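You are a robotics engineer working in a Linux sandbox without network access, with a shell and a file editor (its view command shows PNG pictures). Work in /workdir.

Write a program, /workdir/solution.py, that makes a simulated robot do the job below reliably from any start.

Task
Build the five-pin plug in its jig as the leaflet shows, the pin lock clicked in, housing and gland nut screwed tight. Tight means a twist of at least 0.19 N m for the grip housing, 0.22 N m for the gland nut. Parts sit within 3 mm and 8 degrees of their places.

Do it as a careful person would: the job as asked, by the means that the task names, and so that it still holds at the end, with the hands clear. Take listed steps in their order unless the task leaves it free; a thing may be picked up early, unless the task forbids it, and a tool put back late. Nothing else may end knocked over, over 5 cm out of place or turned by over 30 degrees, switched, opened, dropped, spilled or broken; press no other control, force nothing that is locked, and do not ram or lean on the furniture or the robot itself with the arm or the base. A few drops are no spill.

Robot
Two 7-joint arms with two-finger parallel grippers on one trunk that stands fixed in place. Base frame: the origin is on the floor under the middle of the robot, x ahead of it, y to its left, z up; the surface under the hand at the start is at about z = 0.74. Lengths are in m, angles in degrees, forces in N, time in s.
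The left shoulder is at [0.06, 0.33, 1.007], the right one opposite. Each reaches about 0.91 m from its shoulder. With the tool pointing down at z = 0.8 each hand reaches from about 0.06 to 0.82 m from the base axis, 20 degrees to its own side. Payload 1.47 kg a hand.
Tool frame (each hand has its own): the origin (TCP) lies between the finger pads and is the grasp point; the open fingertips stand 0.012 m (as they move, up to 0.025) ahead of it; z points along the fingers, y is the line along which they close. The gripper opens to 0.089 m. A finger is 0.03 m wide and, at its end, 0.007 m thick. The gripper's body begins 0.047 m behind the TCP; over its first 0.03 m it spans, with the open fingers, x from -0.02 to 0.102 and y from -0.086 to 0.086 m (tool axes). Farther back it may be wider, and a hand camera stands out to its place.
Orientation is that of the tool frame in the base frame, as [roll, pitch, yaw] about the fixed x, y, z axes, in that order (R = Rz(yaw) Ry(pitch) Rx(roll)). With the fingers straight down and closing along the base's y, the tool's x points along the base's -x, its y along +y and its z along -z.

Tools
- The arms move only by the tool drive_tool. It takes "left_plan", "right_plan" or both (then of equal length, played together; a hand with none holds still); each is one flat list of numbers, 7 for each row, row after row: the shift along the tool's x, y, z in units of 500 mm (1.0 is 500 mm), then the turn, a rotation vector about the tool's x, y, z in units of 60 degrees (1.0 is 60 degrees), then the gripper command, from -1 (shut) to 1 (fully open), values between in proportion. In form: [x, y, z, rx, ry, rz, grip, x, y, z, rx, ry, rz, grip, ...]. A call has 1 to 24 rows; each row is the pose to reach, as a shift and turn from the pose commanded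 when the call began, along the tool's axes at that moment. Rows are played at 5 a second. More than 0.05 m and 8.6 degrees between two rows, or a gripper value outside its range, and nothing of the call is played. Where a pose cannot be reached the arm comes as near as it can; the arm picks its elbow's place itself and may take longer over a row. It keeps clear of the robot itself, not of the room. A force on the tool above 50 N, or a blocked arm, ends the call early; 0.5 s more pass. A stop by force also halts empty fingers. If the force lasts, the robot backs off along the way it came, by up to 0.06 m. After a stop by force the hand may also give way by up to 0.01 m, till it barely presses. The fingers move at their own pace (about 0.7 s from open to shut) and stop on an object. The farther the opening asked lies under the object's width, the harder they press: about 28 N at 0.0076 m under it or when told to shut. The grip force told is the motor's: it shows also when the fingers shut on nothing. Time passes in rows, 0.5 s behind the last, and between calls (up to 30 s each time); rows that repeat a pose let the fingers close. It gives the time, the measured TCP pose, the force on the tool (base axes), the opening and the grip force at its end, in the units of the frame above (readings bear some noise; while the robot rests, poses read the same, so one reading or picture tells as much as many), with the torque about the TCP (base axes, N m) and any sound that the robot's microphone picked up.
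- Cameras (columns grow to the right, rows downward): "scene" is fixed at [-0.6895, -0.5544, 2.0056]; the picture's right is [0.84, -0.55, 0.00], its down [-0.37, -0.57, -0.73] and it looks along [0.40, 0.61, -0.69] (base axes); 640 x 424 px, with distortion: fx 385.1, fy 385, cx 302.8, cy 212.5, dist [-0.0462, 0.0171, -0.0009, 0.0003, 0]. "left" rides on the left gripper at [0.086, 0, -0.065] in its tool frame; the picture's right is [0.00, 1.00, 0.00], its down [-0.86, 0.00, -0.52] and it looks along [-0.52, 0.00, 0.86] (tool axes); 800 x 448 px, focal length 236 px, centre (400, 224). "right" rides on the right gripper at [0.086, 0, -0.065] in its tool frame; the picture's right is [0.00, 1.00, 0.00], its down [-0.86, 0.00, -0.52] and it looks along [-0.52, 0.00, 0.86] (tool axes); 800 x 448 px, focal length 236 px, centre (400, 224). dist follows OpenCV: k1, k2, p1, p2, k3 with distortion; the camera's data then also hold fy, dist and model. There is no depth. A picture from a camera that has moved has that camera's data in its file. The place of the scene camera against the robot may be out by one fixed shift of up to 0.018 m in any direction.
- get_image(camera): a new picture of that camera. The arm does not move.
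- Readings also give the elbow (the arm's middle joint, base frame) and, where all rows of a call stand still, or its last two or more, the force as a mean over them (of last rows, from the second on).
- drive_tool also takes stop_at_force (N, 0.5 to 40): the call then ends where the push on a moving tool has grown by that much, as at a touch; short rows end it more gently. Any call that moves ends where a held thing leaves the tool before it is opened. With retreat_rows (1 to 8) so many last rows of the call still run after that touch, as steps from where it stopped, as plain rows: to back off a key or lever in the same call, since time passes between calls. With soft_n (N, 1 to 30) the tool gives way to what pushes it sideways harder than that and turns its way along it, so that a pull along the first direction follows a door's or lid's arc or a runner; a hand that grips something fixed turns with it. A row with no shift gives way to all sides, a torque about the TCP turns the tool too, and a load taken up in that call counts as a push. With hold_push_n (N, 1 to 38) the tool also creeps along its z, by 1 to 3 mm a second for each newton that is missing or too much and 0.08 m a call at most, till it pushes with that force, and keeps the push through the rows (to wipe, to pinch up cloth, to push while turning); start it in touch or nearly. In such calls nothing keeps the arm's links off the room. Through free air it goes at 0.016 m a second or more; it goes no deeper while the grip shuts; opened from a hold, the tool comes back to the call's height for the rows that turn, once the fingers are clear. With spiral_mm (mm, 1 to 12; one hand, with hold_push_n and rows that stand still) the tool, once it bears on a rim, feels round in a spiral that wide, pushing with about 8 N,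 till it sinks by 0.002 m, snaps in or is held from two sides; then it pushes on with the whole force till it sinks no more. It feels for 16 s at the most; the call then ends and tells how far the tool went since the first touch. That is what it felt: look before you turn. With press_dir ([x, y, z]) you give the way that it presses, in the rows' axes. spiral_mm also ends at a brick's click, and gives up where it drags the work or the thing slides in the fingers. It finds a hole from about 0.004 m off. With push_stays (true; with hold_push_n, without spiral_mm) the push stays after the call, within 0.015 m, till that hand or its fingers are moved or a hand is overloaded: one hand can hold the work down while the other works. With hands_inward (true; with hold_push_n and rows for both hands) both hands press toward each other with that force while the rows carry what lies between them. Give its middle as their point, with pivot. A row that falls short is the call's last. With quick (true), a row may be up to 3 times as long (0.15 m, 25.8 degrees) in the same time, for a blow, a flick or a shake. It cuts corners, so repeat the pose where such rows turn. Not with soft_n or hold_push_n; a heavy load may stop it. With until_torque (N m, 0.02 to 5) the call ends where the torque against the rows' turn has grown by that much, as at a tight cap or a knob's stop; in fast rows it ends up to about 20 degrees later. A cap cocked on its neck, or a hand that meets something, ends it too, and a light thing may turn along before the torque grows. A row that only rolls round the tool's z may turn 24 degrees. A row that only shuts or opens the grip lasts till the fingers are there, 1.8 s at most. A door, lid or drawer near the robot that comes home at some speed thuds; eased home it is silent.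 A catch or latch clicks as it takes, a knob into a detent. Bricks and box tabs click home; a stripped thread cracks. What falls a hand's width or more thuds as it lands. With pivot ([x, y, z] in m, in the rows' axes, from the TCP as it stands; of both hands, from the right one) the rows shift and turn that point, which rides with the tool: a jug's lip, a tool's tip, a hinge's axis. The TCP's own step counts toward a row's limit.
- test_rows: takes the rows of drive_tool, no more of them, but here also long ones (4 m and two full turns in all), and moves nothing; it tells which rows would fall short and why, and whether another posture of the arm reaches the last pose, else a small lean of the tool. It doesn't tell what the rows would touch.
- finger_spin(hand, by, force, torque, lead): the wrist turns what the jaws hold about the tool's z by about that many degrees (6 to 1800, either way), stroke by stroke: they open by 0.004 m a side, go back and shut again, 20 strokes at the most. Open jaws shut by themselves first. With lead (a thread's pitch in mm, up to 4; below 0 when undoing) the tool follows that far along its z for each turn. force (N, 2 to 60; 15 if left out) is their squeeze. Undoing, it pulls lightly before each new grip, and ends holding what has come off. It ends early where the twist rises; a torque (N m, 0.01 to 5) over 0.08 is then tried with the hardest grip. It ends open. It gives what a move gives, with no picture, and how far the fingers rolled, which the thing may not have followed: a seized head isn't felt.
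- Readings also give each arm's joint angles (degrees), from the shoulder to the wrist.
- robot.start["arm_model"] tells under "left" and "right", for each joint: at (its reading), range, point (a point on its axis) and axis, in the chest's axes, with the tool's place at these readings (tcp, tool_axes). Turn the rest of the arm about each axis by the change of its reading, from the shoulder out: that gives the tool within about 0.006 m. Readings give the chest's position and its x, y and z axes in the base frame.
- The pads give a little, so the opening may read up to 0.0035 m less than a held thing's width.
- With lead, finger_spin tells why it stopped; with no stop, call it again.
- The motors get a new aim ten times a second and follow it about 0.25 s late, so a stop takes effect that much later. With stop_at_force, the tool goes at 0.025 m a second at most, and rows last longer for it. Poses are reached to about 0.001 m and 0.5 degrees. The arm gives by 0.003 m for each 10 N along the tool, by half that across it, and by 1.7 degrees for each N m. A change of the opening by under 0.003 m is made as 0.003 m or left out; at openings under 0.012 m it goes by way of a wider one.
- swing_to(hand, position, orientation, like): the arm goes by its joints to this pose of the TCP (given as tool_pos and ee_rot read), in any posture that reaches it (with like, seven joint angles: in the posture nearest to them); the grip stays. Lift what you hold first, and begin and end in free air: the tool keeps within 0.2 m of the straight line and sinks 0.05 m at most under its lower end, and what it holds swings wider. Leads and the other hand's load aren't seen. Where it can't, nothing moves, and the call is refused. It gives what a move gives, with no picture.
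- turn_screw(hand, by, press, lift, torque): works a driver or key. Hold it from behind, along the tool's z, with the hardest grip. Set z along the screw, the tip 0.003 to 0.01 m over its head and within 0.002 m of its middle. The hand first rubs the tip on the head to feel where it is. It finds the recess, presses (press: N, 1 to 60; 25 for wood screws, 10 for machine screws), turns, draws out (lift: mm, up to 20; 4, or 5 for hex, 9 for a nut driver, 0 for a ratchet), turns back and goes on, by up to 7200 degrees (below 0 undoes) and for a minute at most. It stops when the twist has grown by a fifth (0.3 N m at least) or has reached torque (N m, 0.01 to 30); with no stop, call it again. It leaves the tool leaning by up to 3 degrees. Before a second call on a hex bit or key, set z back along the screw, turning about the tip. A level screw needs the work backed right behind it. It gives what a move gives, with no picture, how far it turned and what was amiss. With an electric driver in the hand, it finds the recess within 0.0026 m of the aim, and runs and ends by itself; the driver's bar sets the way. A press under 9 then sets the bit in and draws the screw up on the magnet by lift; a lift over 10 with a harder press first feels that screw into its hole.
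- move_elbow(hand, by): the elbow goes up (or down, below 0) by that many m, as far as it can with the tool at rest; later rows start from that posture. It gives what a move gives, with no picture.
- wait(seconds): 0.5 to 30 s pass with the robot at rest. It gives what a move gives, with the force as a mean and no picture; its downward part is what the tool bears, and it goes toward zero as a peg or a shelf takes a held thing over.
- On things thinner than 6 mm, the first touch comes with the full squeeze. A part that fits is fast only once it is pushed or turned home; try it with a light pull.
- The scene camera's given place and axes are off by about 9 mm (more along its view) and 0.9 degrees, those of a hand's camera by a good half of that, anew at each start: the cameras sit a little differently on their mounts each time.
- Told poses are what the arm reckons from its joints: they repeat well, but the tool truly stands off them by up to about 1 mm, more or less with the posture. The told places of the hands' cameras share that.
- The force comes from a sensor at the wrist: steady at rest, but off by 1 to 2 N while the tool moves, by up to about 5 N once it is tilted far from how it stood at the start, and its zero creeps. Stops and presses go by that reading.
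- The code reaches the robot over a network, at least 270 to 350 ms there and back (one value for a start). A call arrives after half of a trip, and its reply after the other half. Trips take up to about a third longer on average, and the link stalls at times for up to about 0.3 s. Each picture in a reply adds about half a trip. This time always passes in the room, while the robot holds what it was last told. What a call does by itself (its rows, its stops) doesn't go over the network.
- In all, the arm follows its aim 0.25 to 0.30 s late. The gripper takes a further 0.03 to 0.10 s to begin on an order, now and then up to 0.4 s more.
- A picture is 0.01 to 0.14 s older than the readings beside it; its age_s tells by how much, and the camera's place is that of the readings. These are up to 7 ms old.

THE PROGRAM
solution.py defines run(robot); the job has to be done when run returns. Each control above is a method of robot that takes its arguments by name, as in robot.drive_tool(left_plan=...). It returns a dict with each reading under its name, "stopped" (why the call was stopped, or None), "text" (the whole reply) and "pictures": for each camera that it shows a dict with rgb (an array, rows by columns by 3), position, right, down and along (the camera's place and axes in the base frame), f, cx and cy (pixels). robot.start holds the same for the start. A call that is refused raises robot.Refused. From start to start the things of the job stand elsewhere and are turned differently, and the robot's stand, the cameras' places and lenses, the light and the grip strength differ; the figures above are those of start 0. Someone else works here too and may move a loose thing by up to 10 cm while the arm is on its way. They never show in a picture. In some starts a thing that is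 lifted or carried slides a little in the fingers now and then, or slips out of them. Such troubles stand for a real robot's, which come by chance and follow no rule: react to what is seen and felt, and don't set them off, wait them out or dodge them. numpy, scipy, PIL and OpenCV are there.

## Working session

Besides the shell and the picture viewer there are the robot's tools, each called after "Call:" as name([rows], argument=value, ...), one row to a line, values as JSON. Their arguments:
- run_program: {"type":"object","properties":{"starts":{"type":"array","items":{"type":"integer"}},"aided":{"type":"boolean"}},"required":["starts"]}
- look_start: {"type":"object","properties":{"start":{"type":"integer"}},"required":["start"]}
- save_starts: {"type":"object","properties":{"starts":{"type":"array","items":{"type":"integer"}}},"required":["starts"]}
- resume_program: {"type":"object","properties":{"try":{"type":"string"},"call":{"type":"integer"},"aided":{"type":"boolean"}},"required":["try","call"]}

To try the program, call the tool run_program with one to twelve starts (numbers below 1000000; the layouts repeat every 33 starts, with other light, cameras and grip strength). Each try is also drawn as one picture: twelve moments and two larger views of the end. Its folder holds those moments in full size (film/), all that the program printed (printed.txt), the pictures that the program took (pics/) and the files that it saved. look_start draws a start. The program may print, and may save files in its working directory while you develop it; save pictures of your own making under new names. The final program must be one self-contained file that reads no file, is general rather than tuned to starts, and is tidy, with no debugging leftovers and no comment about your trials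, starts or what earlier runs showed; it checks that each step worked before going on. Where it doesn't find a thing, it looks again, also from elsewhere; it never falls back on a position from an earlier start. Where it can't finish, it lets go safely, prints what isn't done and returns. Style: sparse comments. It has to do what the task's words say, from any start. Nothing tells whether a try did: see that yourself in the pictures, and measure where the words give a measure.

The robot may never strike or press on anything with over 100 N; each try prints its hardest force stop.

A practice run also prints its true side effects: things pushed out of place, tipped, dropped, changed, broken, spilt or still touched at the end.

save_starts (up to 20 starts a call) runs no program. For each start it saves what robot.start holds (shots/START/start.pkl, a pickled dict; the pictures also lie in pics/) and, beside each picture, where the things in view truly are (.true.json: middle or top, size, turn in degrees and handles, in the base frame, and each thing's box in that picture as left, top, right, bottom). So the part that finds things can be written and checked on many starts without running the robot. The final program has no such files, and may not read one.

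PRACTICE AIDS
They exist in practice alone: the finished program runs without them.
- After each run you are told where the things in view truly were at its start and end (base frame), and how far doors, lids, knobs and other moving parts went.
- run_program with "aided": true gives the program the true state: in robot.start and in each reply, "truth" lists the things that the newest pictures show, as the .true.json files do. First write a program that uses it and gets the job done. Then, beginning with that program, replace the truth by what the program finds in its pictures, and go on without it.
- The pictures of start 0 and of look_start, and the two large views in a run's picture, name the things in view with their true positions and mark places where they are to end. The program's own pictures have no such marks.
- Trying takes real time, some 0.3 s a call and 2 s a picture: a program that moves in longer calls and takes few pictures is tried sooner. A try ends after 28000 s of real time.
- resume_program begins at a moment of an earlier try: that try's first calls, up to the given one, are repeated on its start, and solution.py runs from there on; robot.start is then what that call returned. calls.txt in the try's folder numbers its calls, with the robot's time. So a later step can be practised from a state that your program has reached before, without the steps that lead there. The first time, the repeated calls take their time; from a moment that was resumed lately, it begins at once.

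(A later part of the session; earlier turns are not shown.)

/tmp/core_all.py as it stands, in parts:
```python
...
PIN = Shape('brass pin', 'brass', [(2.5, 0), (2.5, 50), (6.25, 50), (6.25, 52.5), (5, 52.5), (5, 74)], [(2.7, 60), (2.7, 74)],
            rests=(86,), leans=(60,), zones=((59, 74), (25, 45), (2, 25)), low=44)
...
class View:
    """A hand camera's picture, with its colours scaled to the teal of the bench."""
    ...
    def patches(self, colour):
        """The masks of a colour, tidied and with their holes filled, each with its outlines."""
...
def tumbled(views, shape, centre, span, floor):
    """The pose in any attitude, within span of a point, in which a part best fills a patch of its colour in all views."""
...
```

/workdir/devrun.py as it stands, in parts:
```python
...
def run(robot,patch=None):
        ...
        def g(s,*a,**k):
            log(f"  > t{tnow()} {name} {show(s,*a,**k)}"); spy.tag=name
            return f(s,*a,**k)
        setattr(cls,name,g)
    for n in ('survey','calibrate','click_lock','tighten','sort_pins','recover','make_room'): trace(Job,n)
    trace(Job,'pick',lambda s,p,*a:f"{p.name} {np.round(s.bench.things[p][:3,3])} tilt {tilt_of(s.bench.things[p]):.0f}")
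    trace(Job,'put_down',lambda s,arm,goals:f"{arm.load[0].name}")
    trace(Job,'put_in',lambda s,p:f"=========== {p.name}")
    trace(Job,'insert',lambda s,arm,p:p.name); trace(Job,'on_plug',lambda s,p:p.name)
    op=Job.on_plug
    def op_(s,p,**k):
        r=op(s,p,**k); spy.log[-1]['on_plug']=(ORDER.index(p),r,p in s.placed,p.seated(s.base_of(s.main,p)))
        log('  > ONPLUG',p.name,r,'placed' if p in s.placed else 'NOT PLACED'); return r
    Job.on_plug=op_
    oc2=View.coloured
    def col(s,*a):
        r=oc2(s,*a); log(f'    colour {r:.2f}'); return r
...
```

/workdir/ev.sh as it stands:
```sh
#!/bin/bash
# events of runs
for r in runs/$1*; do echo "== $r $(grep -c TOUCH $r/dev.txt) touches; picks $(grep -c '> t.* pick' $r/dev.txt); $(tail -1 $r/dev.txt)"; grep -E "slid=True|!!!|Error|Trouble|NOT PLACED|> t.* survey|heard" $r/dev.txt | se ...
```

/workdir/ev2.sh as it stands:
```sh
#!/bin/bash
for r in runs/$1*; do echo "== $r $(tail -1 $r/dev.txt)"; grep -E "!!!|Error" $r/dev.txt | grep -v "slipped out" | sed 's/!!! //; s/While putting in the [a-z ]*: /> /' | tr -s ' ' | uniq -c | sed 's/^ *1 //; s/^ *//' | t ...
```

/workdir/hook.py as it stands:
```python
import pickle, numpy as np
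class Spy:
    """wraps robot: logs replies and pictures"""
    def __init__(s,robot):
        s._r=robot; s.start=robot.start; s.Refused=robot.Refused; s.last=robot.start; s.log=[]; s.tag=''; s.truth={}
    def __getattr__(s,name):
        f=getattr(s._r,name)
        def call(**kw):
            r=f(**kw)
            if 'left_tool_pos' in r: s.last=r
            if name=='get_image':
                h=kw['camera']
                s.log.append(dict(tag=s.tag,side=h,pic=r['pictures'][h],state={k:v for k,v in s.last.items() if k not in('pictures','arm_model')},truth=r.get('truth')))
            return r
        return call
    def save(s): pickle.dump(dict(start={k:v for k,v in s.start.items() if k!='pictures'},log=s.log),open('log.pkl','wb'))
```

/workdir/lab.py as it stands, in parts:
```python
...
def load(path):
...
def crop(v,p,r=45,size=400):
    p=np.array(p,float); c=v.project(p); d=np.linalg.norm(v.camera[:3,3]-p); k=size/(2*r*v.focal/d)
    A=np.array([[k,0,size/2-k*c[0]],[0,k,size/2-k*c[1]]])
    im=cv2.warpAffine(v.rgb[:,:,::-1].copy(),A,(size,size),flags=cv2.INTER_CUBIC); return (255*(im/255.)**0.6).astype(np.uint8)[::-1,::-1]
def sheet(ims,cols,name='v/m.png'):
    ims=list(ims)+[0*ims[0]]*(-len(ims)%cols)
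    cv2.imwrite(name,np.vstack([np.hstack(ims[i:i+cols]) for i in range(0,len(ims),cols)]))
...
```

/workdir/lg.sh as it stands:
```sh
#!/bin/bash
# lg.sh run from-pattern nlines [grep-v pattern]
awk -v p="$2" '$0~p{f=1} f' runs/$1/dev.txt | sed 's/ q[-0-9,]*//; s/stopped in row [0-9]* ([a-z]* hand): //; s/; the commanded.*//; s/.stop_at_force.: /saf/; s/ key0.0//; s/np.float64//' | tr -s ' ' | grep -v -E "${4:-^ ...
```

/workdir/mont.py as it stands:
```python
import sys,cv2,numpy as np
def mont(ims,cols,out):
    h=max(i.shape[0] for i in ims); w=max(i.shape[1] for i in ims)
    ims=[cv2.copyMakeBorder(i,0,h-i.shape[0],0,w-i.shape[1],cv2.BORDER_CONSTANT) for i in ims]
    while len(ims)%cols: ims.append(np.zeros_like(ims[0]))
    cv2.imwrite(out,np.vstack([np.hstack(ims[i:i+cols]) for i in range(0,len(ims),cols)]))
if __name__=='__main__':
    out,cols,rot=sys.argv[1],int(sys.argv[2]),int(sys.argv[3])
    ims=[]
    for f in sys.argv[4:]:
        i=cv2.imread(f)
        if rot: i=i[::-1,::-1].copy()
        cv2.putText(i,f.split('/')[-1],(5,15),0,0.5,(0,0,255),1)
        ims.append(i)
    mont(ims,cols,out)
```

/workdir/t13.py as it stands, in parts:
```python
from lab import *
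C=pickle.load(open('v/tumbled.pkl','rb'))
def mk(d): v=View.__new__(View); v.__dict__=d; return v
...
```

Call:
run_program(starts=[13,14,20,21,22,23], aided=true)

```text
start 13: the program ran to its end; ended at 150 s after 75 calls; force stops 0; side effects: none; picture: runs/031_start13/film.png
truly, at the start (base frame, m): front shell middle [0.471, -0.012, 0.774], turned -32.0 degrees; brass pin middle [0.7, 0.22, 0.783], turned -90.0 degrees; brass pin middle [0.7, 0.19, 0.783], turned -90.0 degrees; green-banded earth pin middle [0.7, 0.16, 0.785], turned -90.0 degrees; brass pin middle [0.7, 0.13, 0.783], turned -90.0 degrees; brass pin middle [0.7, 0.1, 0.783], turned -90.0 degrees; cord seal middle [0.769, 0.052, 0.75], turned 55.0 degrees; clamp ring middle [0.741, -0.426, 0.747], turned -77.0 degrees; pin lock middle [0.586, 0.156, 0.76], turned 162.0 degrees; grip housing middle [0.738, -0.277, 0.766], turned 3.0 degrees; gland nut middle [0.594, -0.227, 0.756], turned -28.0 degrees
truly, at the end (base frame, m): front shell middle [0.628, -0.05, 0.786], turned -90.0 degrees; brass pin middle [0.7, 0.22, 0.783], turned -90.0 degrees; brass pin middle [0.7, 0.19, 0.783], turned -90.0 degrees; green-banded earth pin middle [0.7, 0.16, 0.785], turned -90.0 degrees; brass pin middle [0.7, 0.13, 0.783], turned -90.0 degrees; brass pin middle [0.7, 0.1, 0.783], turned -90.0 degrees; cord seal middle [0.769, 0.052, 0.75], turned 55.0 degrees; clamp ring middle [0.741, -0.426, 0.747], turned -77.0 degrees; pin lock middle [0.586, 0.156, 0.76], turned 162.0 degrees; grip housing middle [0.738, -0.277, 0.766], turned 3.0 degrees; gland nut middle [0.594, -0.227, 0.756], turned -28.0 degrees; leaflet middle [0.922, 0.003, 0.873], turned -91.0 degrees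; two-way adapter middle [0.568, 0.821, 0.749], turned 10.0 degrees
*a,**k)}"); spy.tag=name
                                ~~~~^^^^^^^^^^
TypeError: run.<locals>.<lambda>() got an unexpected keyword argument 'least'

start 14: the program ran to its end; ended at 147 s after 74 calls; force stops 0; side effects: none; picture: runs/031_start14/film.png
truly, at the start (base frame, m): front shell middle [0.811, 0.292, 0.774], turned 47.0 degrees; brass pin middle [0.7, 0.27, 0.783], turned -90.0 degrees; brass pin middle [0.7, 0.24, 0.783], turned -90.0 degrees; green-banded earth pin middle [0.7, 0.21, 0.785], turned -90.0 degrees; brass pin middle [0.7, 0.18, 0.783], turned -90.0 degrees; brass pin middle [0.7, 0.15, 0.783], turned -90.0 degrees; cord seal middle [0.613, -0.273, 0.75], turned -94.0 degrees; clamp ring middle [0.755, -0.301, 0.747], turned -172.0 degrees; pin lock middle [0.485, -0.082, 0.76], turned -64.0 degrees; grip housing middle [0.739, -0.169, 0.766], turned 108.0 degrees; gland nut middle [0.591, -0.209, 0.756], turned -18.0 degrees
truly, at the end (base frame, m): front shell middle [0.628, 0.0, 0.786], turned -90.0 degrees; brass pin middle [0.7, 0.24, 0.783], turned -90.0 degrees; green-banded earth pin middle [0.7, 0.21, 0.785], turned -90.0 degrees; brass pin middle [0.7, 0.18, 0.783], turned -90.0 degrees; brass pin middle [0.7, 0.15, 0.783], turned -90.0 degrees; cord seal middle [0.613, -0.273, 0.75], turned -94.0 degrees; clamp ring middle [0.755, -0.301, 0.747], turned -172.0 degrees; pin lock middle [0.485, -0.082, 0.76], turned -64.0 degrees; grip housing middle [0.739, -0.169, 0.766], turned 108.0 degrees; gland nut middle [0.591, -0.209, 0.756], turned -18.0 degrees; leaflet middle [0.926, -0.102, 0.873], turned -90.0 degrees
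*a,**k)}"); spy.tag=name
                                ~~~~^^^^^^^^^^
TypeError: run.<locals>.<lambda>() got an unexpected keyword argument 'least'

start 20: the program ran to its end; ended at 169 s after 81 calls; force stops 0; side effects: none; picture: runs/031_start20/film.png
truly, at the start (base frame, m): front shell middle [0.534, 0.125, 0.774], turned 163.0 degrees; brass pin middle [0.7, 0.27, 0.783], turned -90.0 degrees; brass pin middle [0.7, 0.24, 0.783], turned -90.0 degrees; green-banded earth pin middle [0.7, 0.21, 0.785], turned -90.0 degrees; brass pin middle [0.7, 0.18, 0.783], turned -90.0 degrees; brass pin middle [0.7, 0.15, 0.783], turned -90.0 degrees; cord seal middle [0.414, -0.231, 0.75], turned -57.0 degrees; clamp ring middle [0.494, -0.016, 0.747], turned -160.0 degrees; pin lock middle [0.591, -0.123, 0.76], turned 155.0 degrees; grip housing middle [0.718, -0.242, 0.766], turned -76.0 degrees; gland nut middle [0.593, -0.247, 0.756], turned -95.0 degrees
truly, at the end (base frame, m): front shell middle [0.628, 0.0, 0.786], turned -90.0 degrees; green-banded earth pin middle [0.7, 0.21, 0.785], turned -90.0 degrees; brass pin middle [0.7, 0.18, 0.783], turned -90.0 degrees; brass pin middle [0.7, 0.15, 0.783], turned -90.0 degrees; cord seal middle [0.414, -0.231, 0.75], turned -57.0 degrees; clamp ring middle [0.494, -0.016, 0.747], turned -160.0 degrees; pin lock middle [0.591, -0.123, 0.76], turned 155.0 degrees; grip housing middle [0.718, -0.242, 0.766], turned -76.0 degrees; gland nut middle [0.593, -0.247, 0.756], turned -95.0 degrees; leaflet middle [0.912, 0.066, 0.873], turned -94.0 degrees; scrap tray middle [0.64, -0.68, 0.755], turned -90.0 degrees
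*a,**k)}"); spy.tag=name
                                ~~~~^^^^^^^^^^
TypeError: run.<locals>.<lambda>() got an unexpected keyword argument 'least'

start 21: the program ran to its end; ended at 144 s after 75 calls; force stops 0; side effects: none; picture: runs/031_start21/film.png
truly, at the start (base frame, m): front shell middle [0.651, 0.274, 0.774], turned 142.0 degrees; brass pin middle [0.7, 0.17, 0.783], turned -90.0 degrees; brass pin middle [0.7, 0.14, 0.783], turned -90.0 degrees; green-banded earth pin middle [0.7, 0.11, 0.785], turned -90.0 degrees; brass pin middle [0.7, 0.08, 0.783], turned -90.0 degrees; brass pin middle [0.7, 0.05, 0.783], turned -90.0 degrees; cord seal middle [0.521, -0.304, 0.75], turned -64.0 degrees; clamp ring middle [0.575, -0.329, 0.747], turned 86.0 degrees; pin lock middle [0.699, -0.318, 0.76], turned -72.0 degrees; grip housing middle [0.516, -0.191, 0.766], turned 101.0 degrees; gland nut middle [0.449, -0.032, 0.756], turned -179.0 degrees
truly, at the end (base frame, m): front shell middle [0.628, -0.1, 0.786], turned -90.0 degrees; green-banded earth pin middle [0.7, 0.11, 0.785], turned -90.0 degrees; brass pin middle [0.7, 0.08, 0.783], turned -90.0 degrees; brass pin middle [0.7, 0.05, 0.783], turned -90.0 degrees; cord seal middle [0.521, -0.304, 0.75], turned -64.0 degrees; clamp ring middle [0.575, -0.329, 0.747], turned 86.0 degrees; pin lock middle [0.699, -0.318, 0.76], turned -72.0 degrees; grip housing middle [0.516, -0.191, 0.766], turned 101.0 degrees; gland nut middle [0.449, -0.032, 0.756], turned -179.0 degrees; leaflet middle [0.894, -0.001, 0.873], turned -87.0 degrees
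*a,**k)}"); spy.tag=name
                                ~~~~^^^^^^^^^^
TypeError: run.<locals>.<lambda>() got an unexpected keyword argument 'least'

start 22: the program ran to its end; ended at 155 s after 77 calls; force stops 0; side effects: none; picture: runs/031_start22/film.png
truly, at the start (base frame, m): front shell middle [0.511, 0.121, 0.774], turned -116.0 degrees; brass pin middle [0.7, 0.27, 0.783], turned -90.0 degrees; brass pin middle [0.7, 0.24, 0.783], turned -90.0 degrees; green-banded earth pin middle [0.7, 0.21, 0.785], turned -90.0 degrees; brass pin middle [0.7, 0.18, 0.783], turned -90.0 degrees; brass pin middle [0.7, 0.15, 0.783], turned -90.0 degrees; cord seal middle [0.508, -0.077, 0.75], turned 30.0 degrees; clamp ring middle [0.658, -0.177, 0.747], turned 25.0 degrees; pin lock middle [0.559, -0.312, 0.76], turned 165.0 degrees; grip housing middle [0.827, -0.325, 0.766], turned 139.0 degrees; gland nut middle [0.489, -0.184, 0.756], turned -126.0 degrees; two-way adapter middle [0.568, 0.871, 0.749], turned 10.0 degrees; brown mailer right inner wall middle [0.483, 1.006, 0.741], turned to 0.0 degrees (shut 90.0, open 0.0); brown mailer right wall top middle [0.483, 1.04, 0.741], turned to 0.0 degrees (shut 90.0, open 0.0)
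truly, at the end (base frame, m): front shell middle [0.628, 0.0, 0.786], turned -90.0 degrees; brass pin middle [0.7, 0.27, 0.783], turned -90.0 degrees; brass pin middle [0.7, 0.24, 0.783], turned -90.0 degrees; green-banded earth pin middle [0.7, 0.21, 0.785], turned -90.0 degrees; brass pin middle [0.7, 0.18, 0.783], turned -90.0 degrees; brass pin middle [0.7, 0.15, 0.783], turned -90.0 degrees; cord seal middle [0.508, -0.077, 0.75], turned 30.0 degrees; clamp ring middle [0.658, -0.177, 0.747], turned 25.0 degrees; pin lock middle [0.559, -0.312, 0.76], turned 165.0 degrees; grip housing middle [0.827, -0.325, 0.766], turned 139.0 degrees; gland nut middle [0.489, -0.184, 0.756], turned -126.0 degrees; leaflet middle [0.88, 0.029, 0.873], turned -96.0 degrees
truly, parts that move: brown mailer right inner wall turns from 90 (shut) to 0 (open) degrees: 0 at the start, 0 to 0 on the way, 0 at the end; brown mailer right wall top turns from 90 (shut) to 0 (open) degrees: 0 at the start, 0 to 0 on the way, 0 at the end
*a,**k)}"); spy.tag=name
                                ~~~~^^^^^^^^^^
TypeError: run.<locals>.<lambda>() got an unexpected keyword argument 'least'

start 23: the program ran to its end; ended at 152 s after 75 calls; force stops 0; side effects: none; picture: runs/031_start23/film.png
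truly, at the start (base frame, m): front shell middle [0.599, 0.213, 0.774], turned 102.0 degrees; brass pin middle [0.7, 0.27, 0.783], turned -90.0 degrees; brass pin middle [0.7, 0.24, 0.783], turned -90.0 degrees; green-banded earth pin middle [0.7, 0.21, 0.785], turned -90.0 degrees; brass pin middle [0.7, 0.18, 0.783], turned -90.0 degrees; brass pin middle [0.7, 0.15, 0.783], turned -90.0 degrees; cord seal middle [0.387, -0.064, 0.75], turned -16.0 degrees; clamp ring middle [0.66, -0.318, 0.747], turned 35.0 degrees; pin lock middle [0.753, 0.008, 0.76], turned -100.0 degrees; grip housing middle [0.649, -0.205, 0.766], turned -155.0 degrees; gland nut middle [0.737, -0.107, 0.756], turned 64.0 degrees
truly, at the end (base frame, m): front shell middle [0.628, -0.001, 0.786], turned -90.0 degrees; green-banded earth pin middle [0.7, 0.21, 0.785], turned -90.0 degrees; brass pin middle [0.7, 0.18, 0.783], turned -90.0 degrees; brass pin middle [0.7, 0.15, 0.783], turned -90.0 degrees; cord seal middle [0.387, -0.064, 0.75], turned -16.0 degrees; clamp ring middle [0.66, -0.318, 0.747], turned 35.0 degrees; pin lock middle [0.753, 0.008, 0.76], turned -100.0 degrees; grip housing middle [0.649, -0.205, 0.766], turned -155.0 degrees; gland nut middle [0.737, -0.107, 0.756], turned 64.0 degrees; leaflet middle [0.922, -0.028, 0.873], turned -90.0 degrees; scrap tray middle [0.64, -0.68, 0.755], turned -90.0 degrees
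*a,**k)}"); spy.tag=name
                                ~~~~^^^^^^^^^^
TypeError: run.<locals>.<lambda>() got an unexpected keyword argument 'least'
```

```bash
cd /workdir; sed -i "s/trace(Job,'on_plug',lambda s,p:p.name)/trace(Job,'on_plug',lambda s,p,**k:p.name)/" devrun.py; rm -rf runs/031*; grep -n "on_plug" devrun.py | cut -c1-120
```

```text
55:    trace(Job,'insert',lambda s,arm,p:p.name); trace(Job,'on_plug',lambda s,p,**k:p.name)
56:    op=Job.on_plug
58:        r=op(s,p,**k); spy.log[-1]['on_plug']=(ORDER.index(p),r,p in s.placed,p.seated(s.base_of(s.main,p)))
60:    Job.on_plug=op_
```

Call:
run_program(starts=[13,22], aided=true)

```text
start 13: the program ran to its end; ended at 1018 s after 409 calls; force stops 0; side effects: none; picture: runs/032_start13/film.png
truly, at the start (base frame, m): front shell middle [0.471, -0.012, 0.774], turned -32.0 degrees; brass pin middle [0.7, 0.22, 0.783], turned -90.0 degrees; brass pin middle [0.7, 0.19, 0.783], turned -90.0 degrees; green-banded earth pin middle [0.7, 0.16, 0.785], turned -90.0 degrees; brass pin middle [0.7, 0.13, 0.783], turned -90.0 degrees; brass pin middle [0.7, 0.1, 0.783], turned -90.0 degrees; cord seal middle [0.769, 0.052, 0.75], turned 55.0 degrees; clamp ring middle [0.741, -0.426, 0.747], turned -77.0 degrees; pin lock middle [0.586, 0.156, 0.76], turned 162.0 degrees; grip housing middle [0.738, -0.277, 0.766], turned 3.0 degrees; gland nut middle [0.594, -0.227, 0.756], turned -28.0 degrees
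truly, at the end (base frame, m): front shell middle [0.628, -0.05, 0.786], turned -91.0 degrees; cord seal middle [0.629, -0.051, 0.908], turned 46.0 degrees; pin lock middle [0.63, -0.05, 0.833], turned -91.0 degrees; grip housing middle [0.63, -0.05, 0.855], turned 66.0 degrees; gland nut middle [0.63, -0.05, 0.909], turned -33.0 degrees; two-way adapter middle [0.568, 0.821, 0.749], turned 10.0 degrees; scrap tray middle [0.64, -0.73, 0.755], turned -90.0 degrees

start 22: the program ran to its end; ended at 948 s after 395 calls; force stops 0; side effects: none; picture: runs/032_start22/film.png
truly, at the start (base frame, m): front shell middle [0.511, 0.121, 0.774], turned -116.0 degrees; brass pin middle [0.7, 0.27, 0.783], turned -90.0 degrees; brass pin middle [0.7, 0.24, 0.783], turned -90.0 degrees; green-banded earth pin middle [0.7, 0.21, 0.785], turned -90.0 degrees; brass pin middle [0.7, 0.18, 0.783], turned -90.0 degrees; brass pin middle [0.7, 0.15, 0.783], turned -90.0 degrees; cord seal middle [0.508, -0.077, 0.75], turned 30.0 degrees; clamp ring middle [0.658, -0.177, 0.747], turned 25.0 degrees; pin lock middle [0.559, -0.312, 0.76], turned 165.0 degrees; grip housing middle [0.827, -0.325, 0.766], turned 139.0 degrees; gland nut middle [0.489, -0.184, 0.756], turned -126.0 degrees; two-way adapter middle [0.568, 0.871, 0.749], turned 10.0 degrees; brown mailer right inner wall middle [0.483, 1.006, 0.741], turned to 0.0 degrees (shut 90.0, open 0.0); brown mailer right wall top middle [0.483, 1.04, 0.741], turned to 0.0 degrees (shut 90.0, open 0.0)
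truly, at the end (base frame, m): front shell middle [0.628, 0.0, 0.786], turned -89.0 degrees; clamp ring middle [0.63, -0.001, 0.914], turned 38.0 degrees; grip housing middle [0.63, 0.0, 0.855], turned -58.0 degrees; gland nut middle [0.63, 0.0, 0.909], turned -117.0 degrees; scrap tray middle [0.64, -0.68, 0.755], turned -90.0 degrees
truly, parts that move: brown mailer right inner wall turns from 90 (shut) to 0 (open) degrees: 0 at the start, 0 to 0 on the way, 0 at the end; brown mailer right wall top turns from 90 (shut) to 0 (open) degrees: 0 at the start, 0 to 0 on the way, 0 at the end
```

Call:
run_program(starts=[14,20,21,23,25,26,30,31], aided=true)

```text
start 14: the program ran to its end; ended at 973 s after 395 calls; force stops 0; side effects: none; picture: runs/033_start14/film.png
truly, at the start (base frame, m): front shell middle [0.811, 0.292, 0.774], turned 47.0 degrees; brass pin middle [0.7, 0.27, 0.783], turned -90.0 degrees; brass pin middle [0.7, 0.24, 0.783], turned -90.0 degrees; green-banded earth pin middle [0.7, 0.21, 0.785], turned -90.0 degrees; brass pin middle [0.7, 0.18, 0.783], turned -90.0 degrees; brass pin middle [0.7, 0.15, 0.783], turned -90.0 degrees; cord seal middle [0.613, -0.273, 0.75], turned -94.0 degrees; clamp ring middle [0.755, -0.301, 0.747], turned -172.0 degrees; pin lock middle [0.485, -0.082, 0.76], turned -64.0 degrees; grip housing middle [0.739, -0.169, 0.766], turned 108.0 degrees; gland nut middle [0.591, -0.209, 0.756], turned -18.0 degrees
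truly, at the end (base frame, m): front shell middle [0.628, -0.001, 0.786], turned -90.0 degrees; brass pin middle [0.625, 0.014, 0.797], turned -85.0 degrees; brass pin middle [0.642, 0.008, 0.797], turned -90.0 degrees; green-banded earth pin middle [0.615, -0.001, 0.794], turned -40.0 degrees; brass pin middle [0.642, -0.009, 0.797], turned -72.0 degrees; brass pin middle [0.625, -0.015, 0.797], turned -50.0 degrees; pin lock middle [0.63, -0.001, 0.833], turned -90.0 degrees; grip housing middle [0.63, -0.001, 0.855], turned -90.0 degrees; gland nut middle [0.63, -0.001, 0.909], turned -32.0 degrees

start 20: the program ran to its end; ended at 988 s after 397 calls; force stops 0; side effects: none; picture: runs/033_start20/film.png
truly, at the start (base frame, m): front shell middle [0.534, 0.125, 0.774], turned 163.0 degrees; brass pin middle [0.7, 0.27, 0.783], turned -90.0 degrees; brass pin middle [0.7, 0.24, 0.783], turned -90.0 degrees; green-banded earth pin middle [0.7, 0.21, 0.785], turned -90.0 degrees; brass pin middle [0.7, 0.18, 0.783], turned -90.0 degrees; brass pin middle [0.7, 0.15, 0.783], turned -90.0 degrees; cord seal middle [0.414, -0.231, 0.75], turned -57.0 degrees; clamp ring middle [0.494, -0.016, 0.747], turned -160.0 degrees; pin lock middle [0.591, -0.123, 0.76], turned 155.0 degrees; grip housing middle [0.718, -0.242, 0.766], turned -76.0 degrees; gland nut middle [0.593, -0.247, 0.756], turned -95.0 degrees
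truly, at the end (base frame, m): front shell middle [0.628, 0.0, 0.786], turned -88.0 degrees; cord seal middle [0.63, 0.001, 0.908], turned -35.0 degrees; clamp ring middle [0.631, 0.001, 0.914], turned -160.0 degrees; grip housing middle [0.63, 0.0, 0.855], turned 104.0 degrees; gland nut middle [0.63, 0.0, 0.909], turned -89.0 degrees; scrap tray middle [0.64, -0.68, 0.755], turned -90.0 degrees

start 21: the program ran to its end; ended at 921 s after 397 calls; force stops 0; side effects: none; picture: runs/033_start21/film.png
truly, at the start (base frame, m): front shell middle [0.651, 0.274, 0.774], turned 142.0 degrees; brass pin middle [0.7, 0.17, 0.783], turned -90.0 degrees; brass pin middle [0.7, 0.14, 0.783], turned -90.0 degrees; green-banded earth pin middle [0.7, 0.11, 0.785], turned -90.0 degrees; brass pin middle [0.7, 0.08, 0.783], turned -90.0 degrees; brass pin middle [0.7, 0.05, 0.783], turned -90.0 degrees; cord seal middle [0.521, -0.304, 0.75], turned -64.0 degrees; clamp ring middle [0.575, -0.329, 0.747], turned 86.0 degrees; pin lock middle [0.699, -0.318, 0.76], turned -72.0 degrees; grip housing middle [0.516, -0.191, 0.766], turned 101.0 degrees; gland nut middle [0.449, -0.032, 0.756], turned -179.0 degrees
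truly, at the end (base frame, m): front shell middle [0.628, -0.1, 0.786], turned -90.0 degrees; brass pin middle [0.625, -0.086, 0.797], turned -93.0 degrees; brass pin middle [0.642, -0.092, 0.797], turned -43.0 degrees; green-banded earth pin middle [0.615, -0.101, 0.794], turned -41.0 degrees; brass pin middle [0.642, -0.109, 0.797], turned -120.0 degrees; brass pin middle [0.626, -0.115, 0.797], turned -41.0 degrees; cord seal middle [0.63, -0.101, 0.908], turned -54.0 degrees; clamp ring middle [0.63, -0.1, 0.914], turned 87.0 degrees; pin lock middle [0.63, -0.1, 0.833], turned -90.0 degrees; grip housing middle [0.63, -0.1, 0.855], turned -78.0 degrees; gland nut middle [0.63, -0.1, 0.909], turned 148.0 degrees; two-way adapter middle [0.568, 0.771, 0.749], turned 10.0 degrees

start 23: the program ran to its end; ended at 1029 s after 411 calls; force stops 0; side effects: none; picture: runs/033_start23/film.png
truly, at the start (base frame, m): front shell middle [0.599, 0.213, 0.774], turned 102.0 degrees; brass pin middle [0.7, 0.27, 0.783], turned -90.0 degrees; brass pin middle [0.7, 0.24, 0.783], turned -90.0 degrees; green-banded earth pin middle [0.7, 0.21, 0.785], turned -90.0 degrees; brass pin middle [0.7, 0.18, 0.783], turned -90.0 degrees; brass pin middle [0.7, 0.15, 0.783], turned -90.0 degrees; cord seal middle [0.387, -0.064, 0.75], turned -16.0 degrees; clamp ring middle [0.66, -0.318, 0.747], turned 35.0 degrees; pin lock middle [0.753, 0.008, 0.76], turned -100.0 degrees; grip housing middle [0.649, -0.205, 0.766], turned -155.0 degrees; gland nut middle [0.737, -0.107, 0.756], turned 64.0 degrees
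truly, at the end (base frame, m): front shell middle [0.628, 0.0, 0.786], turned -89.0 degrees; cord seal middle [0.629, 0.0, 0.908], turned -6.0 degrees; grip housing middle [0.63, 0.0, 0.855], turned -165.0 degrees; gland nut middle [0.63, 0.0, 0.909], turned 60.0 degrees; scrap tray middle [0.64, -0.68, 0.755], turned -90.0 degrees

start 25: the program ran to its end; ended at 899 s after 399 calls; force stops 0; side effects: none; picture: runs/033_start25/film.png
truly, at the start (base frame, m): front shell middle [0.541, 0.32, 0.774], turned -150.0 degrees; brass pin middle [0.7, 0.32, 0.783], turned -90.0 degrees; brass pin middle [0.7, 0.29, 0.783], turned -90.0 degrees; green-banded earth pin middle [0.7, 0.26, 0.785], turned -90.0 degrees; brass pin middle [0.7, 0.23, 0.783], turned -90.0 degrees; brass pin middle [0.7, 0.2, 0.783], turned -90.0 degrees; cord seal middle [0.397, -0.154, 0.75], turned -35.0 degrees; clamp ring middle [0.556, -0.169, 0.747], turned 56.0 degrees; pin lock middle [0.536, -0.07, 0.76], turned -123.0 degrees; grip housing middle [0.739, -0.021, 0.766], turned 132.0 degrees; gland nut middle [0.743, -0.173, 0.756], turned 15.0 degrees
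truly, at the end (base frame, m): front shell middle [0.628, 0.05, 0.786], turned -89.0 degrees; cord seal middle [0.63, 0.05, 0.908], turned -13.0 degrees; grip housing middle [0.63, 0.05, 0.855], turned 34.0 degrees; gland nut middle [0.63, 0.05, 0.909], turned -16.0 degrees; scrap tray middle [0.64, -0.63, 0.755], turned -90.0 degrees

start 26: the program ran to its end; ended at 964 s after 403 calls; force stops 0; side effects: none; picture: runs/033_start26/film.png
truly, at the start (base frame, m): front shell middle [0.484, 0.064, 0.774], turned -99.0 degrees; brass pin middle [0.7, 0.22, 0.783], turned -90.0 degrees; brass pin middle [0.7, 0.19, 0.783], turned -90.0 degrees; green-banded earth pin middle [0.7, 0.16, 0.785], turned -90.0 degrees; brass pin middle [0.7, 0.13, 0.783], turned -90.0 degrees; brass pin middle [0.7, 0.1, 0.783], turned -90.0 degrees; cord seal middle [0.721, -0.242, 0.75], turned 131.0 degrees; clamp ring middle [0.448, -0.139, 0.747], turned 175.0 degrees; pin lock middle [0.572, -0.245, 0.76], turned -83.0 degrees; grip housing middle [0.706, -0.406, 0.766], turned -161.0 degrees; gland nut middle [0.73, -0.066, 0.756], turned -169.0 degrees; two-way adapter middle [0.568, 0.821, 0.749], turned 10.0 degrees; brown mailer right inner wall middle [0.483, 0.956, 0.741], turned to 0.0 degrees (shut 90.0, open 0.0); brown mailer right wall top middle [0.483, 0.99, 0.741], turned to 0.0 degrees (shut 90.0, open 0.0)
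truly, at the end (base frame, m): front shell middle [0.628, -0.05, 0.786], turned -90.0 degrees; brass pin middle [0.625, -0.036, 0.797], turned -82.0 degrees; brass pin middle [0.642, -0.041, 0.797], turned -49.0 degrees; green-banded earth pin middle [0.615, -0.051, 0.794], turned -40.0 degrees; brass pin middle [0.642, -0.059, 0.797], turned -118.0 degrees; brass pin middle [0.625, -0.065, 0.797], turned -90.0 degrees; clamp ring middle [0.631, -0.05, 0.914], turned 173.0 degrees; pin lock middle [0.63, -0.05, 0.833], turned -89.0 degrees; grip housing middle [0.63, -0.05, 0.855], turned 49.0 degrees; gland nut middle [0.63, -0.05, 0.909], turned 174.0 degrees; two-way adapter middle [0.568, 0.821, 0.749], turned 10.0 degrees; scrap tray middle [0.64, -0.73, 0.755], turned -90.0 degrees
truly, parts that move: brown mailer right inner wall turns from 90 (shut) to 0 (open) degrees: 0 at the start, 0 to 0 on the way, 0 at the end; brown mailer right wall top turns from 90 (shut) to 0 (open) degrees: 0 at the start, 0 to 0 on the way, 0 at the end

start 30: the program ran to its end; ended at 986 s after 403 calls; force stops 0; side effects: none; picture: runs/033_start30/film.png
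truly, at the start (base frame, m): front shell middle [0.588, 0.203, 0.774], turned -91.0 degrees; brass pin middle [0.75, 0.22, 0.783], turned -90.0 degrees; brass pin middle [0.75, 0.19, 0.783], turned -90.0 degrees; green-banded earth pin middle [0.75, 0.16, 0.785], turned -90.0 degrees; brass pin middle [0.75, 0.13, 0.783], turned -90.0 degrees; brass pin middle [0.75, 0.1, 0.783], turned -90.0 degrees; cord seal middle [0.576, -0.059, 0.75], turned 82.0 degrees; clamp ring middle [0.725, -0.189, 0.747], turned 33.0 degrees; pin lock middle [0.72, -0.277, 0.76], turned -176.0 degrees; grip housing middle [0.793, -0.077, 0.766], turned 98.0 degrees; gland nut middle [0.713, -0.347, 0.756], turned -101.0 degrees
truly, at the end (base frame, m): front shell middle [0.678, -0.05, 0.786], turned -91.0 degrees; green-banded earth pin middle [0.665, -0.05, 0.794], turned -29.0 degrees; brass pin middle [0.693, -0.059, 0.797], turned -105.0 degrees; brass pin middle [0.676, -0.065, 0.797], turned -81.0 degrees; cord seal middle [0.681, -0.051, 0.908], turned 83.0 degrees; pin lock middle [0.68, -0.05, 0.833], turned -92.0 degrees; grip housing middle [0.68, -0.05, 0.855], turned -151.0 degrees; gland nut middle [0.68, -0.05, 0.909], turned -111.0 degrees

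start 31: the program ran to its end; ended at 946 s after 398 calls; force stops 0; side effects: none; picture: runs/033_start31/film.png
truly, at the start (base frame, m): front shell middle [0.646, -0.113, 0.774], turned -116.0 degrees; brass pin middle [0.7, 0.27, 0.783], turned -90.0 degrees; brass pin middle [0.7, 0.24, 0.783], turned -90.0 degrees; green-banded earth pin middle [0.7, 0.21, 0.785], turned -90.0 degrees; brass pin middle [0.7, 0.18, 0.783], turned -90.0 degrees; brass pin middle [0.7, 0.15, 0.783], turned -90.0 degrees; cord seal middle [0.604, -0.278, 0.75], turned 122.0 degrees; clamp ring middle [0.509, 0.039, 0.747], turned -26.0 degrees; pin lock middle [0.421, 0.142, 0.76], turned 31.0 degrees; grip housing middle [0.677, -0.357, 0.766], turned 160.0 degrees; gland nut middle [0.74, -0.012, 0.756], turned 97.0 degrees; two-way adapter middle [0.568, 0.871, 0.749], turned 10.0 degrees
truly, at the end (base frame, m): front shell middle [0.628, 0.0, 0.786], turned -89.0 degrees; cord seal middle [0.63, 0.0, 0.908], turned 127.0 degrees; clamp ring middle [0.63, 0.0, 0.914], turned -22.0 degrees; grip housing middle [0.63, 0.0, 0.855], turned -81.0 degrees; gland nut middle [0.63, 0.0, 0.909], turned 94.0 degrees; scrap tray middle [0.64, -0.68, 0.755], turned -90.0 degrees
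```

```bash
cd /workdir; ./ev.sh 032 6; ./ev.sh 033 8
```

```text
== runs/032_start13 10 touches; picks 13; real 486
 > t7.6 survey 
== runs/032_start22 9 touches; picks 12; real 453
 > t7.4 survey 
== runs/033_start14 9 touches; picks 12; real 477
 > t7.4 survey 
== runs/033_start20 7 touches; picks 12; real 487
 > t7.4 survey 
 > INHAND grip housing slid=True before err[0.2 0.1 0.8] tt 0 after err[ 0.7 0. -1.2] tt 0 d[-1.9 -0.5 0.8] r-0.6 shares 0.49 0.64
== runs/033_start21 9 touches; picks 12; real 466
 > t7.6 survey 
!!! While putting in the front shell: no clear path for the left hand
== runs/033_start23 9 touches; picks 12; real 495
 > t8.1 survey 
 > INHAND grip housing slid=True before err[-0.1 1.2 -0.6] tt 3 after err[-0.1 0.5 -2.4] tt 3 d[-1.7 0.7 0.6] r-0.3 shares 0.54 0.70
== runs/033_start25 9 touches; picks 13; real 465
 > t8.1 survey 
== runs/033_start26 11 touches; picks 12; real 479
 > t7.5 survey 
== runs/033_start30 7 touches; picks 12; real 481
 > t7.6 survey 
== runs/033_start31 8 touches; picks 14; real 474
 > t7.4 survey 
 > INHAND grip housing slid=True before err[-1. -1.7 -0.1] tt 2 after err[-0.6 -1.3 -3.2] tt 2 d[-2.8 0.5 1.4] r-1.4 shares 0.51 0.66
 > INHAND clamp ring slid=True before err[ 0.1 -0.6 -1.1] tt 2 after err[-0. -0.7 0.8] tt 2 d[ 0. 0.1 -2. ] r0.3 shares 0.27 0.79
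```

```bash
cd /workdir; ./lg.sh 033_start21 '=== front shell' 42 'colour|fit ' | cut -c1-170
```

```text
 > t108.3 put_in =========== front shell
 grasp front shell: ('left', array([649.7, 272.1, 791.2, -40. , 0. , 0. ]), (11.7), array([ 630., -100., 752.]), 0.0) 1.6s
 > t108.3 pick front shell [650. 272. 740.] tilt 0
 . t112.0 l drive n2 [ 698.5 120.2 889.5 -260.1 -0.2 0. ] F[-0.1, -0.2, -0.2] Mz0.0 w76.7 g0.1 
 . t115.1 l drive n11 [ 671.2 196.6 883.9 -181.3 -0.1 0. ] F[-0.4, 0.3, -0.7] Mz0.01 w76.7 g0.2 
 . t118.0 l drive n10 [ 646.3 264.9 880.3 -109.7 0.3 0. ] F[-0.1, -0.2, -0.2] Mz-0.02 w76.7 g0.1 
 grasp front shell: ('left', array([ 650.2, 272.1, 792.7, -260. , 0. , 0. ]), (11.8), array([ 630., -100., 752.]), 0.0) 4.5s
 . t121.4 l drive n2 [ 647.3 265. 880.7 -109.8 0.2 0. ] F[-0.2, -0.2, -0.2] Mz0.0 w76.7 g0.0 
 . t124.5 l drive n11 [ 648.8 268.6 858.1 -188.4 0.1 0. ] F[-0.1, -0.5, -0.3] Mz-0.01 w76.7 g0.1 
 . t127.4 l drive n10 [ 650. 272.4 837.2 -260. -0.1 0. ] F[-0.2, 0.3, -0.3] Mz0.02 w76.7 g0.1 
 . t128.9 l drive n1 [ 650.1 272.6 837.3 -259.9 -0.1 0. ] F[-0.1, -0.2, -0.1] Mz0.01 w76.7 g0.1 
 . t131.6 l drive n9 {saf6} [ 649.7 271.7 791.4 -259.9 -0.1 0. ] F[0.0, -0.3, -0.3] Mz0.0 w76.7 g0.0 
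 . t133.2 l drive n2 [ 649.8 271.9 791.8 -259.9 -0.1 0. ] F[0.0, 0.1, 0.2] Mz0.01 w62.9 g25.5 
 . t134.9 l drive n4 [ 649.6 272. 822.5 -259.9 -0.1 0. ] F[0.1, -0.1, -1.0] Mz0.01 w62.9 g25.2 
 > t134.9 insert front shell
 . t136.0 l drive n1 [ 649.2 272. 835.6 -259.9 -0.1 0. ] F[0.1, -0.2, -1.0] Mz0.0 w62.9 g25.3 
 . t140.6 l drive n18 [ 629.6 -99.9 837.5 -132. -0.1 0. ] F[0.0, -0.5, -0.9] Mz-0.01 w62.9 g25.6 
 > INHAND front shell slid=False before err[0.4 0.3 1.3] key-0.1 truetilt 0 after err[0.2 0.2 1.4] key-0.1 truetilt 0 d[-0.2 -0. -0.1] r-0.1 shares 0.71 0.71
 . t142.3 l drive n1 [ 629.4 -100. 830.3 -132. -0.2 0. ] F[-0.2, -0.2, -0.7] Mz0.0 w62.9 g25.6 
 . t143.3 l drive n1 [ 629.3 -100.2 827.6 -132. -0.2 0. ] F[-0.1, -0.3, -0.7] Mz0.01 w62.9 g26.0 
 . t146.8 l drive n12 {saf4} [ 629.5 -100.3 803.9 -132. -0.2 0. ] F[0.0, -0.4, 0.2] Mz0.02 w62.9 g25.2 TOUCH
 . t148.2 l drive n2 [ 629.5 -100.3 803.9 -132. -0.2 0. ] F[-0.1, -0.2, -0.1] Mz0.01 w73.2 g0.1 
 . t149.4 l drive n2 [ 629.1 -100.4 828.9 -132. -0.2 0. ] F[0.1, -0.2, -0.4] Mz0.02 w73.2 g0.0 
 > t149.4 on_plug front shell
!!! While putting in the front shell: no clear path for the left hand
 > t149.4 recover 
 . t155.8 l drive n4 [ 628.3 -100. 879.3 -132. -0.1 0. ] F[0.0, -0.3, -0.3] Mz0.0 w73.2 g0.1 
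 > t155.8 put_in =========== front shell
 > t155.8 on_plug front shell
 . t159.2 l drive n11 [ 494.4 240.2 964.3 -135.9 0.4 0. ] F[0.0, -0.2, 0.0] Mz0.0 w73.2 g0.1 
 . t162.2 l drive n11 [ 360. 580.8 1049.6 -140.2 0.3 0. ] F[0.1, -0.1, -0.2] Mz0.0 w73.2 g0.0 
 . t163.7 r drive n2 [ 360.1 -580. 1050.2 -220. -0.2 0. ] F[0.0, 0.6, -0.4] Mz0.0 w69.9 g0.1 
 . t168.1 r drive n17 [ 625.2 -94.2 889.5 -229.9 -0. 0. ] F[-0.4, 0.1, -0.5] Mz0.0 w69.9 g0.0 
 . t173.3 r drive n19 [ 629.9 -108. 890.4 -89.9 -0.1 0. ] F[0.0, 0.3, -0.1] Mz0.01 w69.9 g0.0 
 > ONPLUG front shell True placed
 > t173.3 put_in =========== earth pin
 grasp earth pin: ('left', array([ 700. , 111. , 834.4, -270. , -5. , 0. ]), (10.8), array([ 615., -100., 789.]), 0.0) 0.6s
 > t173.3 pick earth pin [700. 110. 746.] tilt 0
 . t179.1 r drive n18 [ 359.5 -579.8 1050.4 -219.9 -0.2 0. ] F[-0.1, 0.6, -0.4] Mz0.0 w69.9 g0.0 
 . t180.9 r swing n0 [ 359.8 -580.3 1049.5 -219.9 -0.1 0. ] F[0.1, 0.3, -0.5] Mz0.0 w69.9 g0.0 
 . t182.4 l drive n2 [ 360.2 580.2 1049.1 -140.1 0.3 0. ] F[0.1, -0.2, -0.2] Mz0.0 w59.9 g0.0 
 . t186.7 l drive n17 [ 693.4 112.3 916.7 -199.9 0.1 0. ] F[0.4, -0.1, -0.1] Mz0.01 w59.9 g0.0 
```

```bash
cd /workdir; grep -H "slipped out" runs/02[5-7]*/{dev,printed}.txt 2>/dev/null | cut -c1-140; ./ev2.sh 029; ./ev2.sh 030
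```

```text
runs/025_start1/dev.txt:!!! While putting in the grip housing: the grip housing slipped out of the fingers
runs/025_start1/dev.txt:!!! While putting in the gland nut: the gland nut slipped out of the fingers
runs/025_start6/dev.txt:!!! While putting in the earth pin: the earth pin slipped out of the fingers
runs/025_start9/dev.txt:!!! While putting in the brass pin: the brass pin slipped out of the fingers
runs/027_start7/dev.txt:!!! While putting in the brass pin: the brass pin slipped out of the fingers
runs/025_start1/printed.txt:While putting in the grip housing: the grip housing slipped out of the fingers
runs/025_start1/printed.txt:While putting in the gland nut: the gland nut slipped out of the fingers
runs/025_start6/printed.txt:While putting in the earth pin: the earth pin slipped out of the fingers
runs/025_start9/printed.txt:While putting in the brass pin: the brass pin slipped out of the fingers
runs/027_start7/printed.txt:While putting in the brass pin: the brass pin slipped out of the fingers
== runs/029_start11 real 74
front shell [ 0. 0. 99.];→[20. 16. 68.] tilt 0 yaw -73.0 #24;TypeError: can't multiply sequence by non-int of type 'numpy.bool';

== runs/029_start12 real 86
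front shell [ 1. -0. 98.];→[ 5. -9. 58.] tilt 55 yaw -120.0 #24;TypeError: can't multiply sequence by non-int of type 'numpy.bool';

== runs/029_start16 real 144
front shell [-23. 20. 98.];→[-168. 22. 34.] tilt 180 yaw -35.0 #36;TypeError: can't multiply sequence by non-int of type 'numpy.bool';

== runs/029_start17 real 94
front shell [-0. -1. 98.];→[-1. -9. 56.] tilt 60 yaw -116.0 #24;> the front shell was not gripped;TypeError: can't multiply sequence by non-int of type 'numpy.bool';

== runs/030_start16 real 751
front shell [-0. -0. 98.];→[ 3. -7. 58.] tilt 79 yaw -132.0 #24
earth pin [-15. 1. 195.];→[-46. 156. 6.] tilt 86 yaw 72.0 #36
pin lock [ 8. -14. 160.];→[ 87. -145. 20.] tilt 0 yaw -141.0 #75
grip housing [ -0. -0. 228.];→[ -62. -143. 26.] tilt 99 yaw -85.0 #95
cord seal [ 0. 1. 215.];→[-406. 48. 12.] tilt 90 yaw 19.0 #120;> the cord seal cannot be reached;2 > the cord seal was not gripped
clamp ring [ 0. 1. 218.];→[ 391. 849. -725.] tilt 90 yaw 168.0 #142;5 > the clamp ring was not found;GAVE UP putting in the clamp ring;Not done: putting in the clamp ring, putting in the gland nut, tightening the gland nut;

== runs/030_start17 real 522
front shell [ 1. -1. 99.];→[-1. -8. 56.] tilt 62 yaw -115.0 #24
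earth pin [-14. -0. 195.];→[ 13. 207. 6.] tilt 86 yaw -150.0 #36
brass pin [ -5. -15. 190.];→[18. 25. 85.] tilt 107 yaw 16.0 #55;5 > the brass pin was not found;GAVE UP putting in the brass pin
pin lock [ 1. -1. 185.];→[-19. -3. 113.] tilt 0 yaw -95.0 #185;While clicking the pin lock in: the pin lock did not click;5 While clicking the pin lock in: the stem of the pin lock was not felt;GAVE UP clicking the pin lock in;Not done: clicking the pin lock i

== runs/030_start18 real 1595
front shell [-0. -1. 98.];→[ 3. -8. 58.] tilt 79 yaw -141.0 #24
brass pin [ -4. -14. 189.];→[54. 47. 15.] tilt 107 yaw -93.0 #41;2 > the brass pin could not be put in
pin lock [ -0. 0. 184.];→[ 2. 187. 20.] tilt 0 yaw -65.0 #529
grip housing [ 1. -0. 199.];→[-215. -62. 26.] tilt 99 yaw -16.0 #549
cord seal [ -0. 1. 246.];→[ 65. -123. 12.] tilt 90 yaw 36.0 #571;> the cord seal was not gripped
clamp ring [ 1. -1. 217.];→[-130. 30. 7.] tilt 0 yaw 34.0 #579;

== runs/030_start19 real 646
front shell [ 0. -2. 129.];→[ 0. -7. 56.] tilt 79 yaw -96.0 #24;4 > the fingers met something above the front shell;> the front shell could not be put in;GAVE UP putting in the front shell;Not done: putting in the front shell, putting in the earth pin, putting
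```

```bash
cd /workdir; cat > t14.py <<'EOF'
from lab import *
C=pickle.load(open('v/tumbled.pkl','rb'))
def mk(d): v=View.__new__(View); v.__dict__=d; return v
ims=[]
for run,name,vs,t,home in C[-3:]:
    views=[mk(d) for d in vs]; shape=PIN; c=np.array(t['centre'])*1e3
    for v in views:
        rgb=getattr(v,'rgb',None)
        if rgb is None: v.rgb=np.clip(v.image,0,255).astype(np.uint8)
        ims.append(crop(v,c,55,260))
        v.rgb=np.uint8(np.dstack([v.patches('brass')[0][0]*255,v.masks['brass'][0]*255,~v.free*120])); ims.append(crop(v,c,55,260))
sheet(ims,4)
EOF
python t14.py
```

```text
(no output)
```

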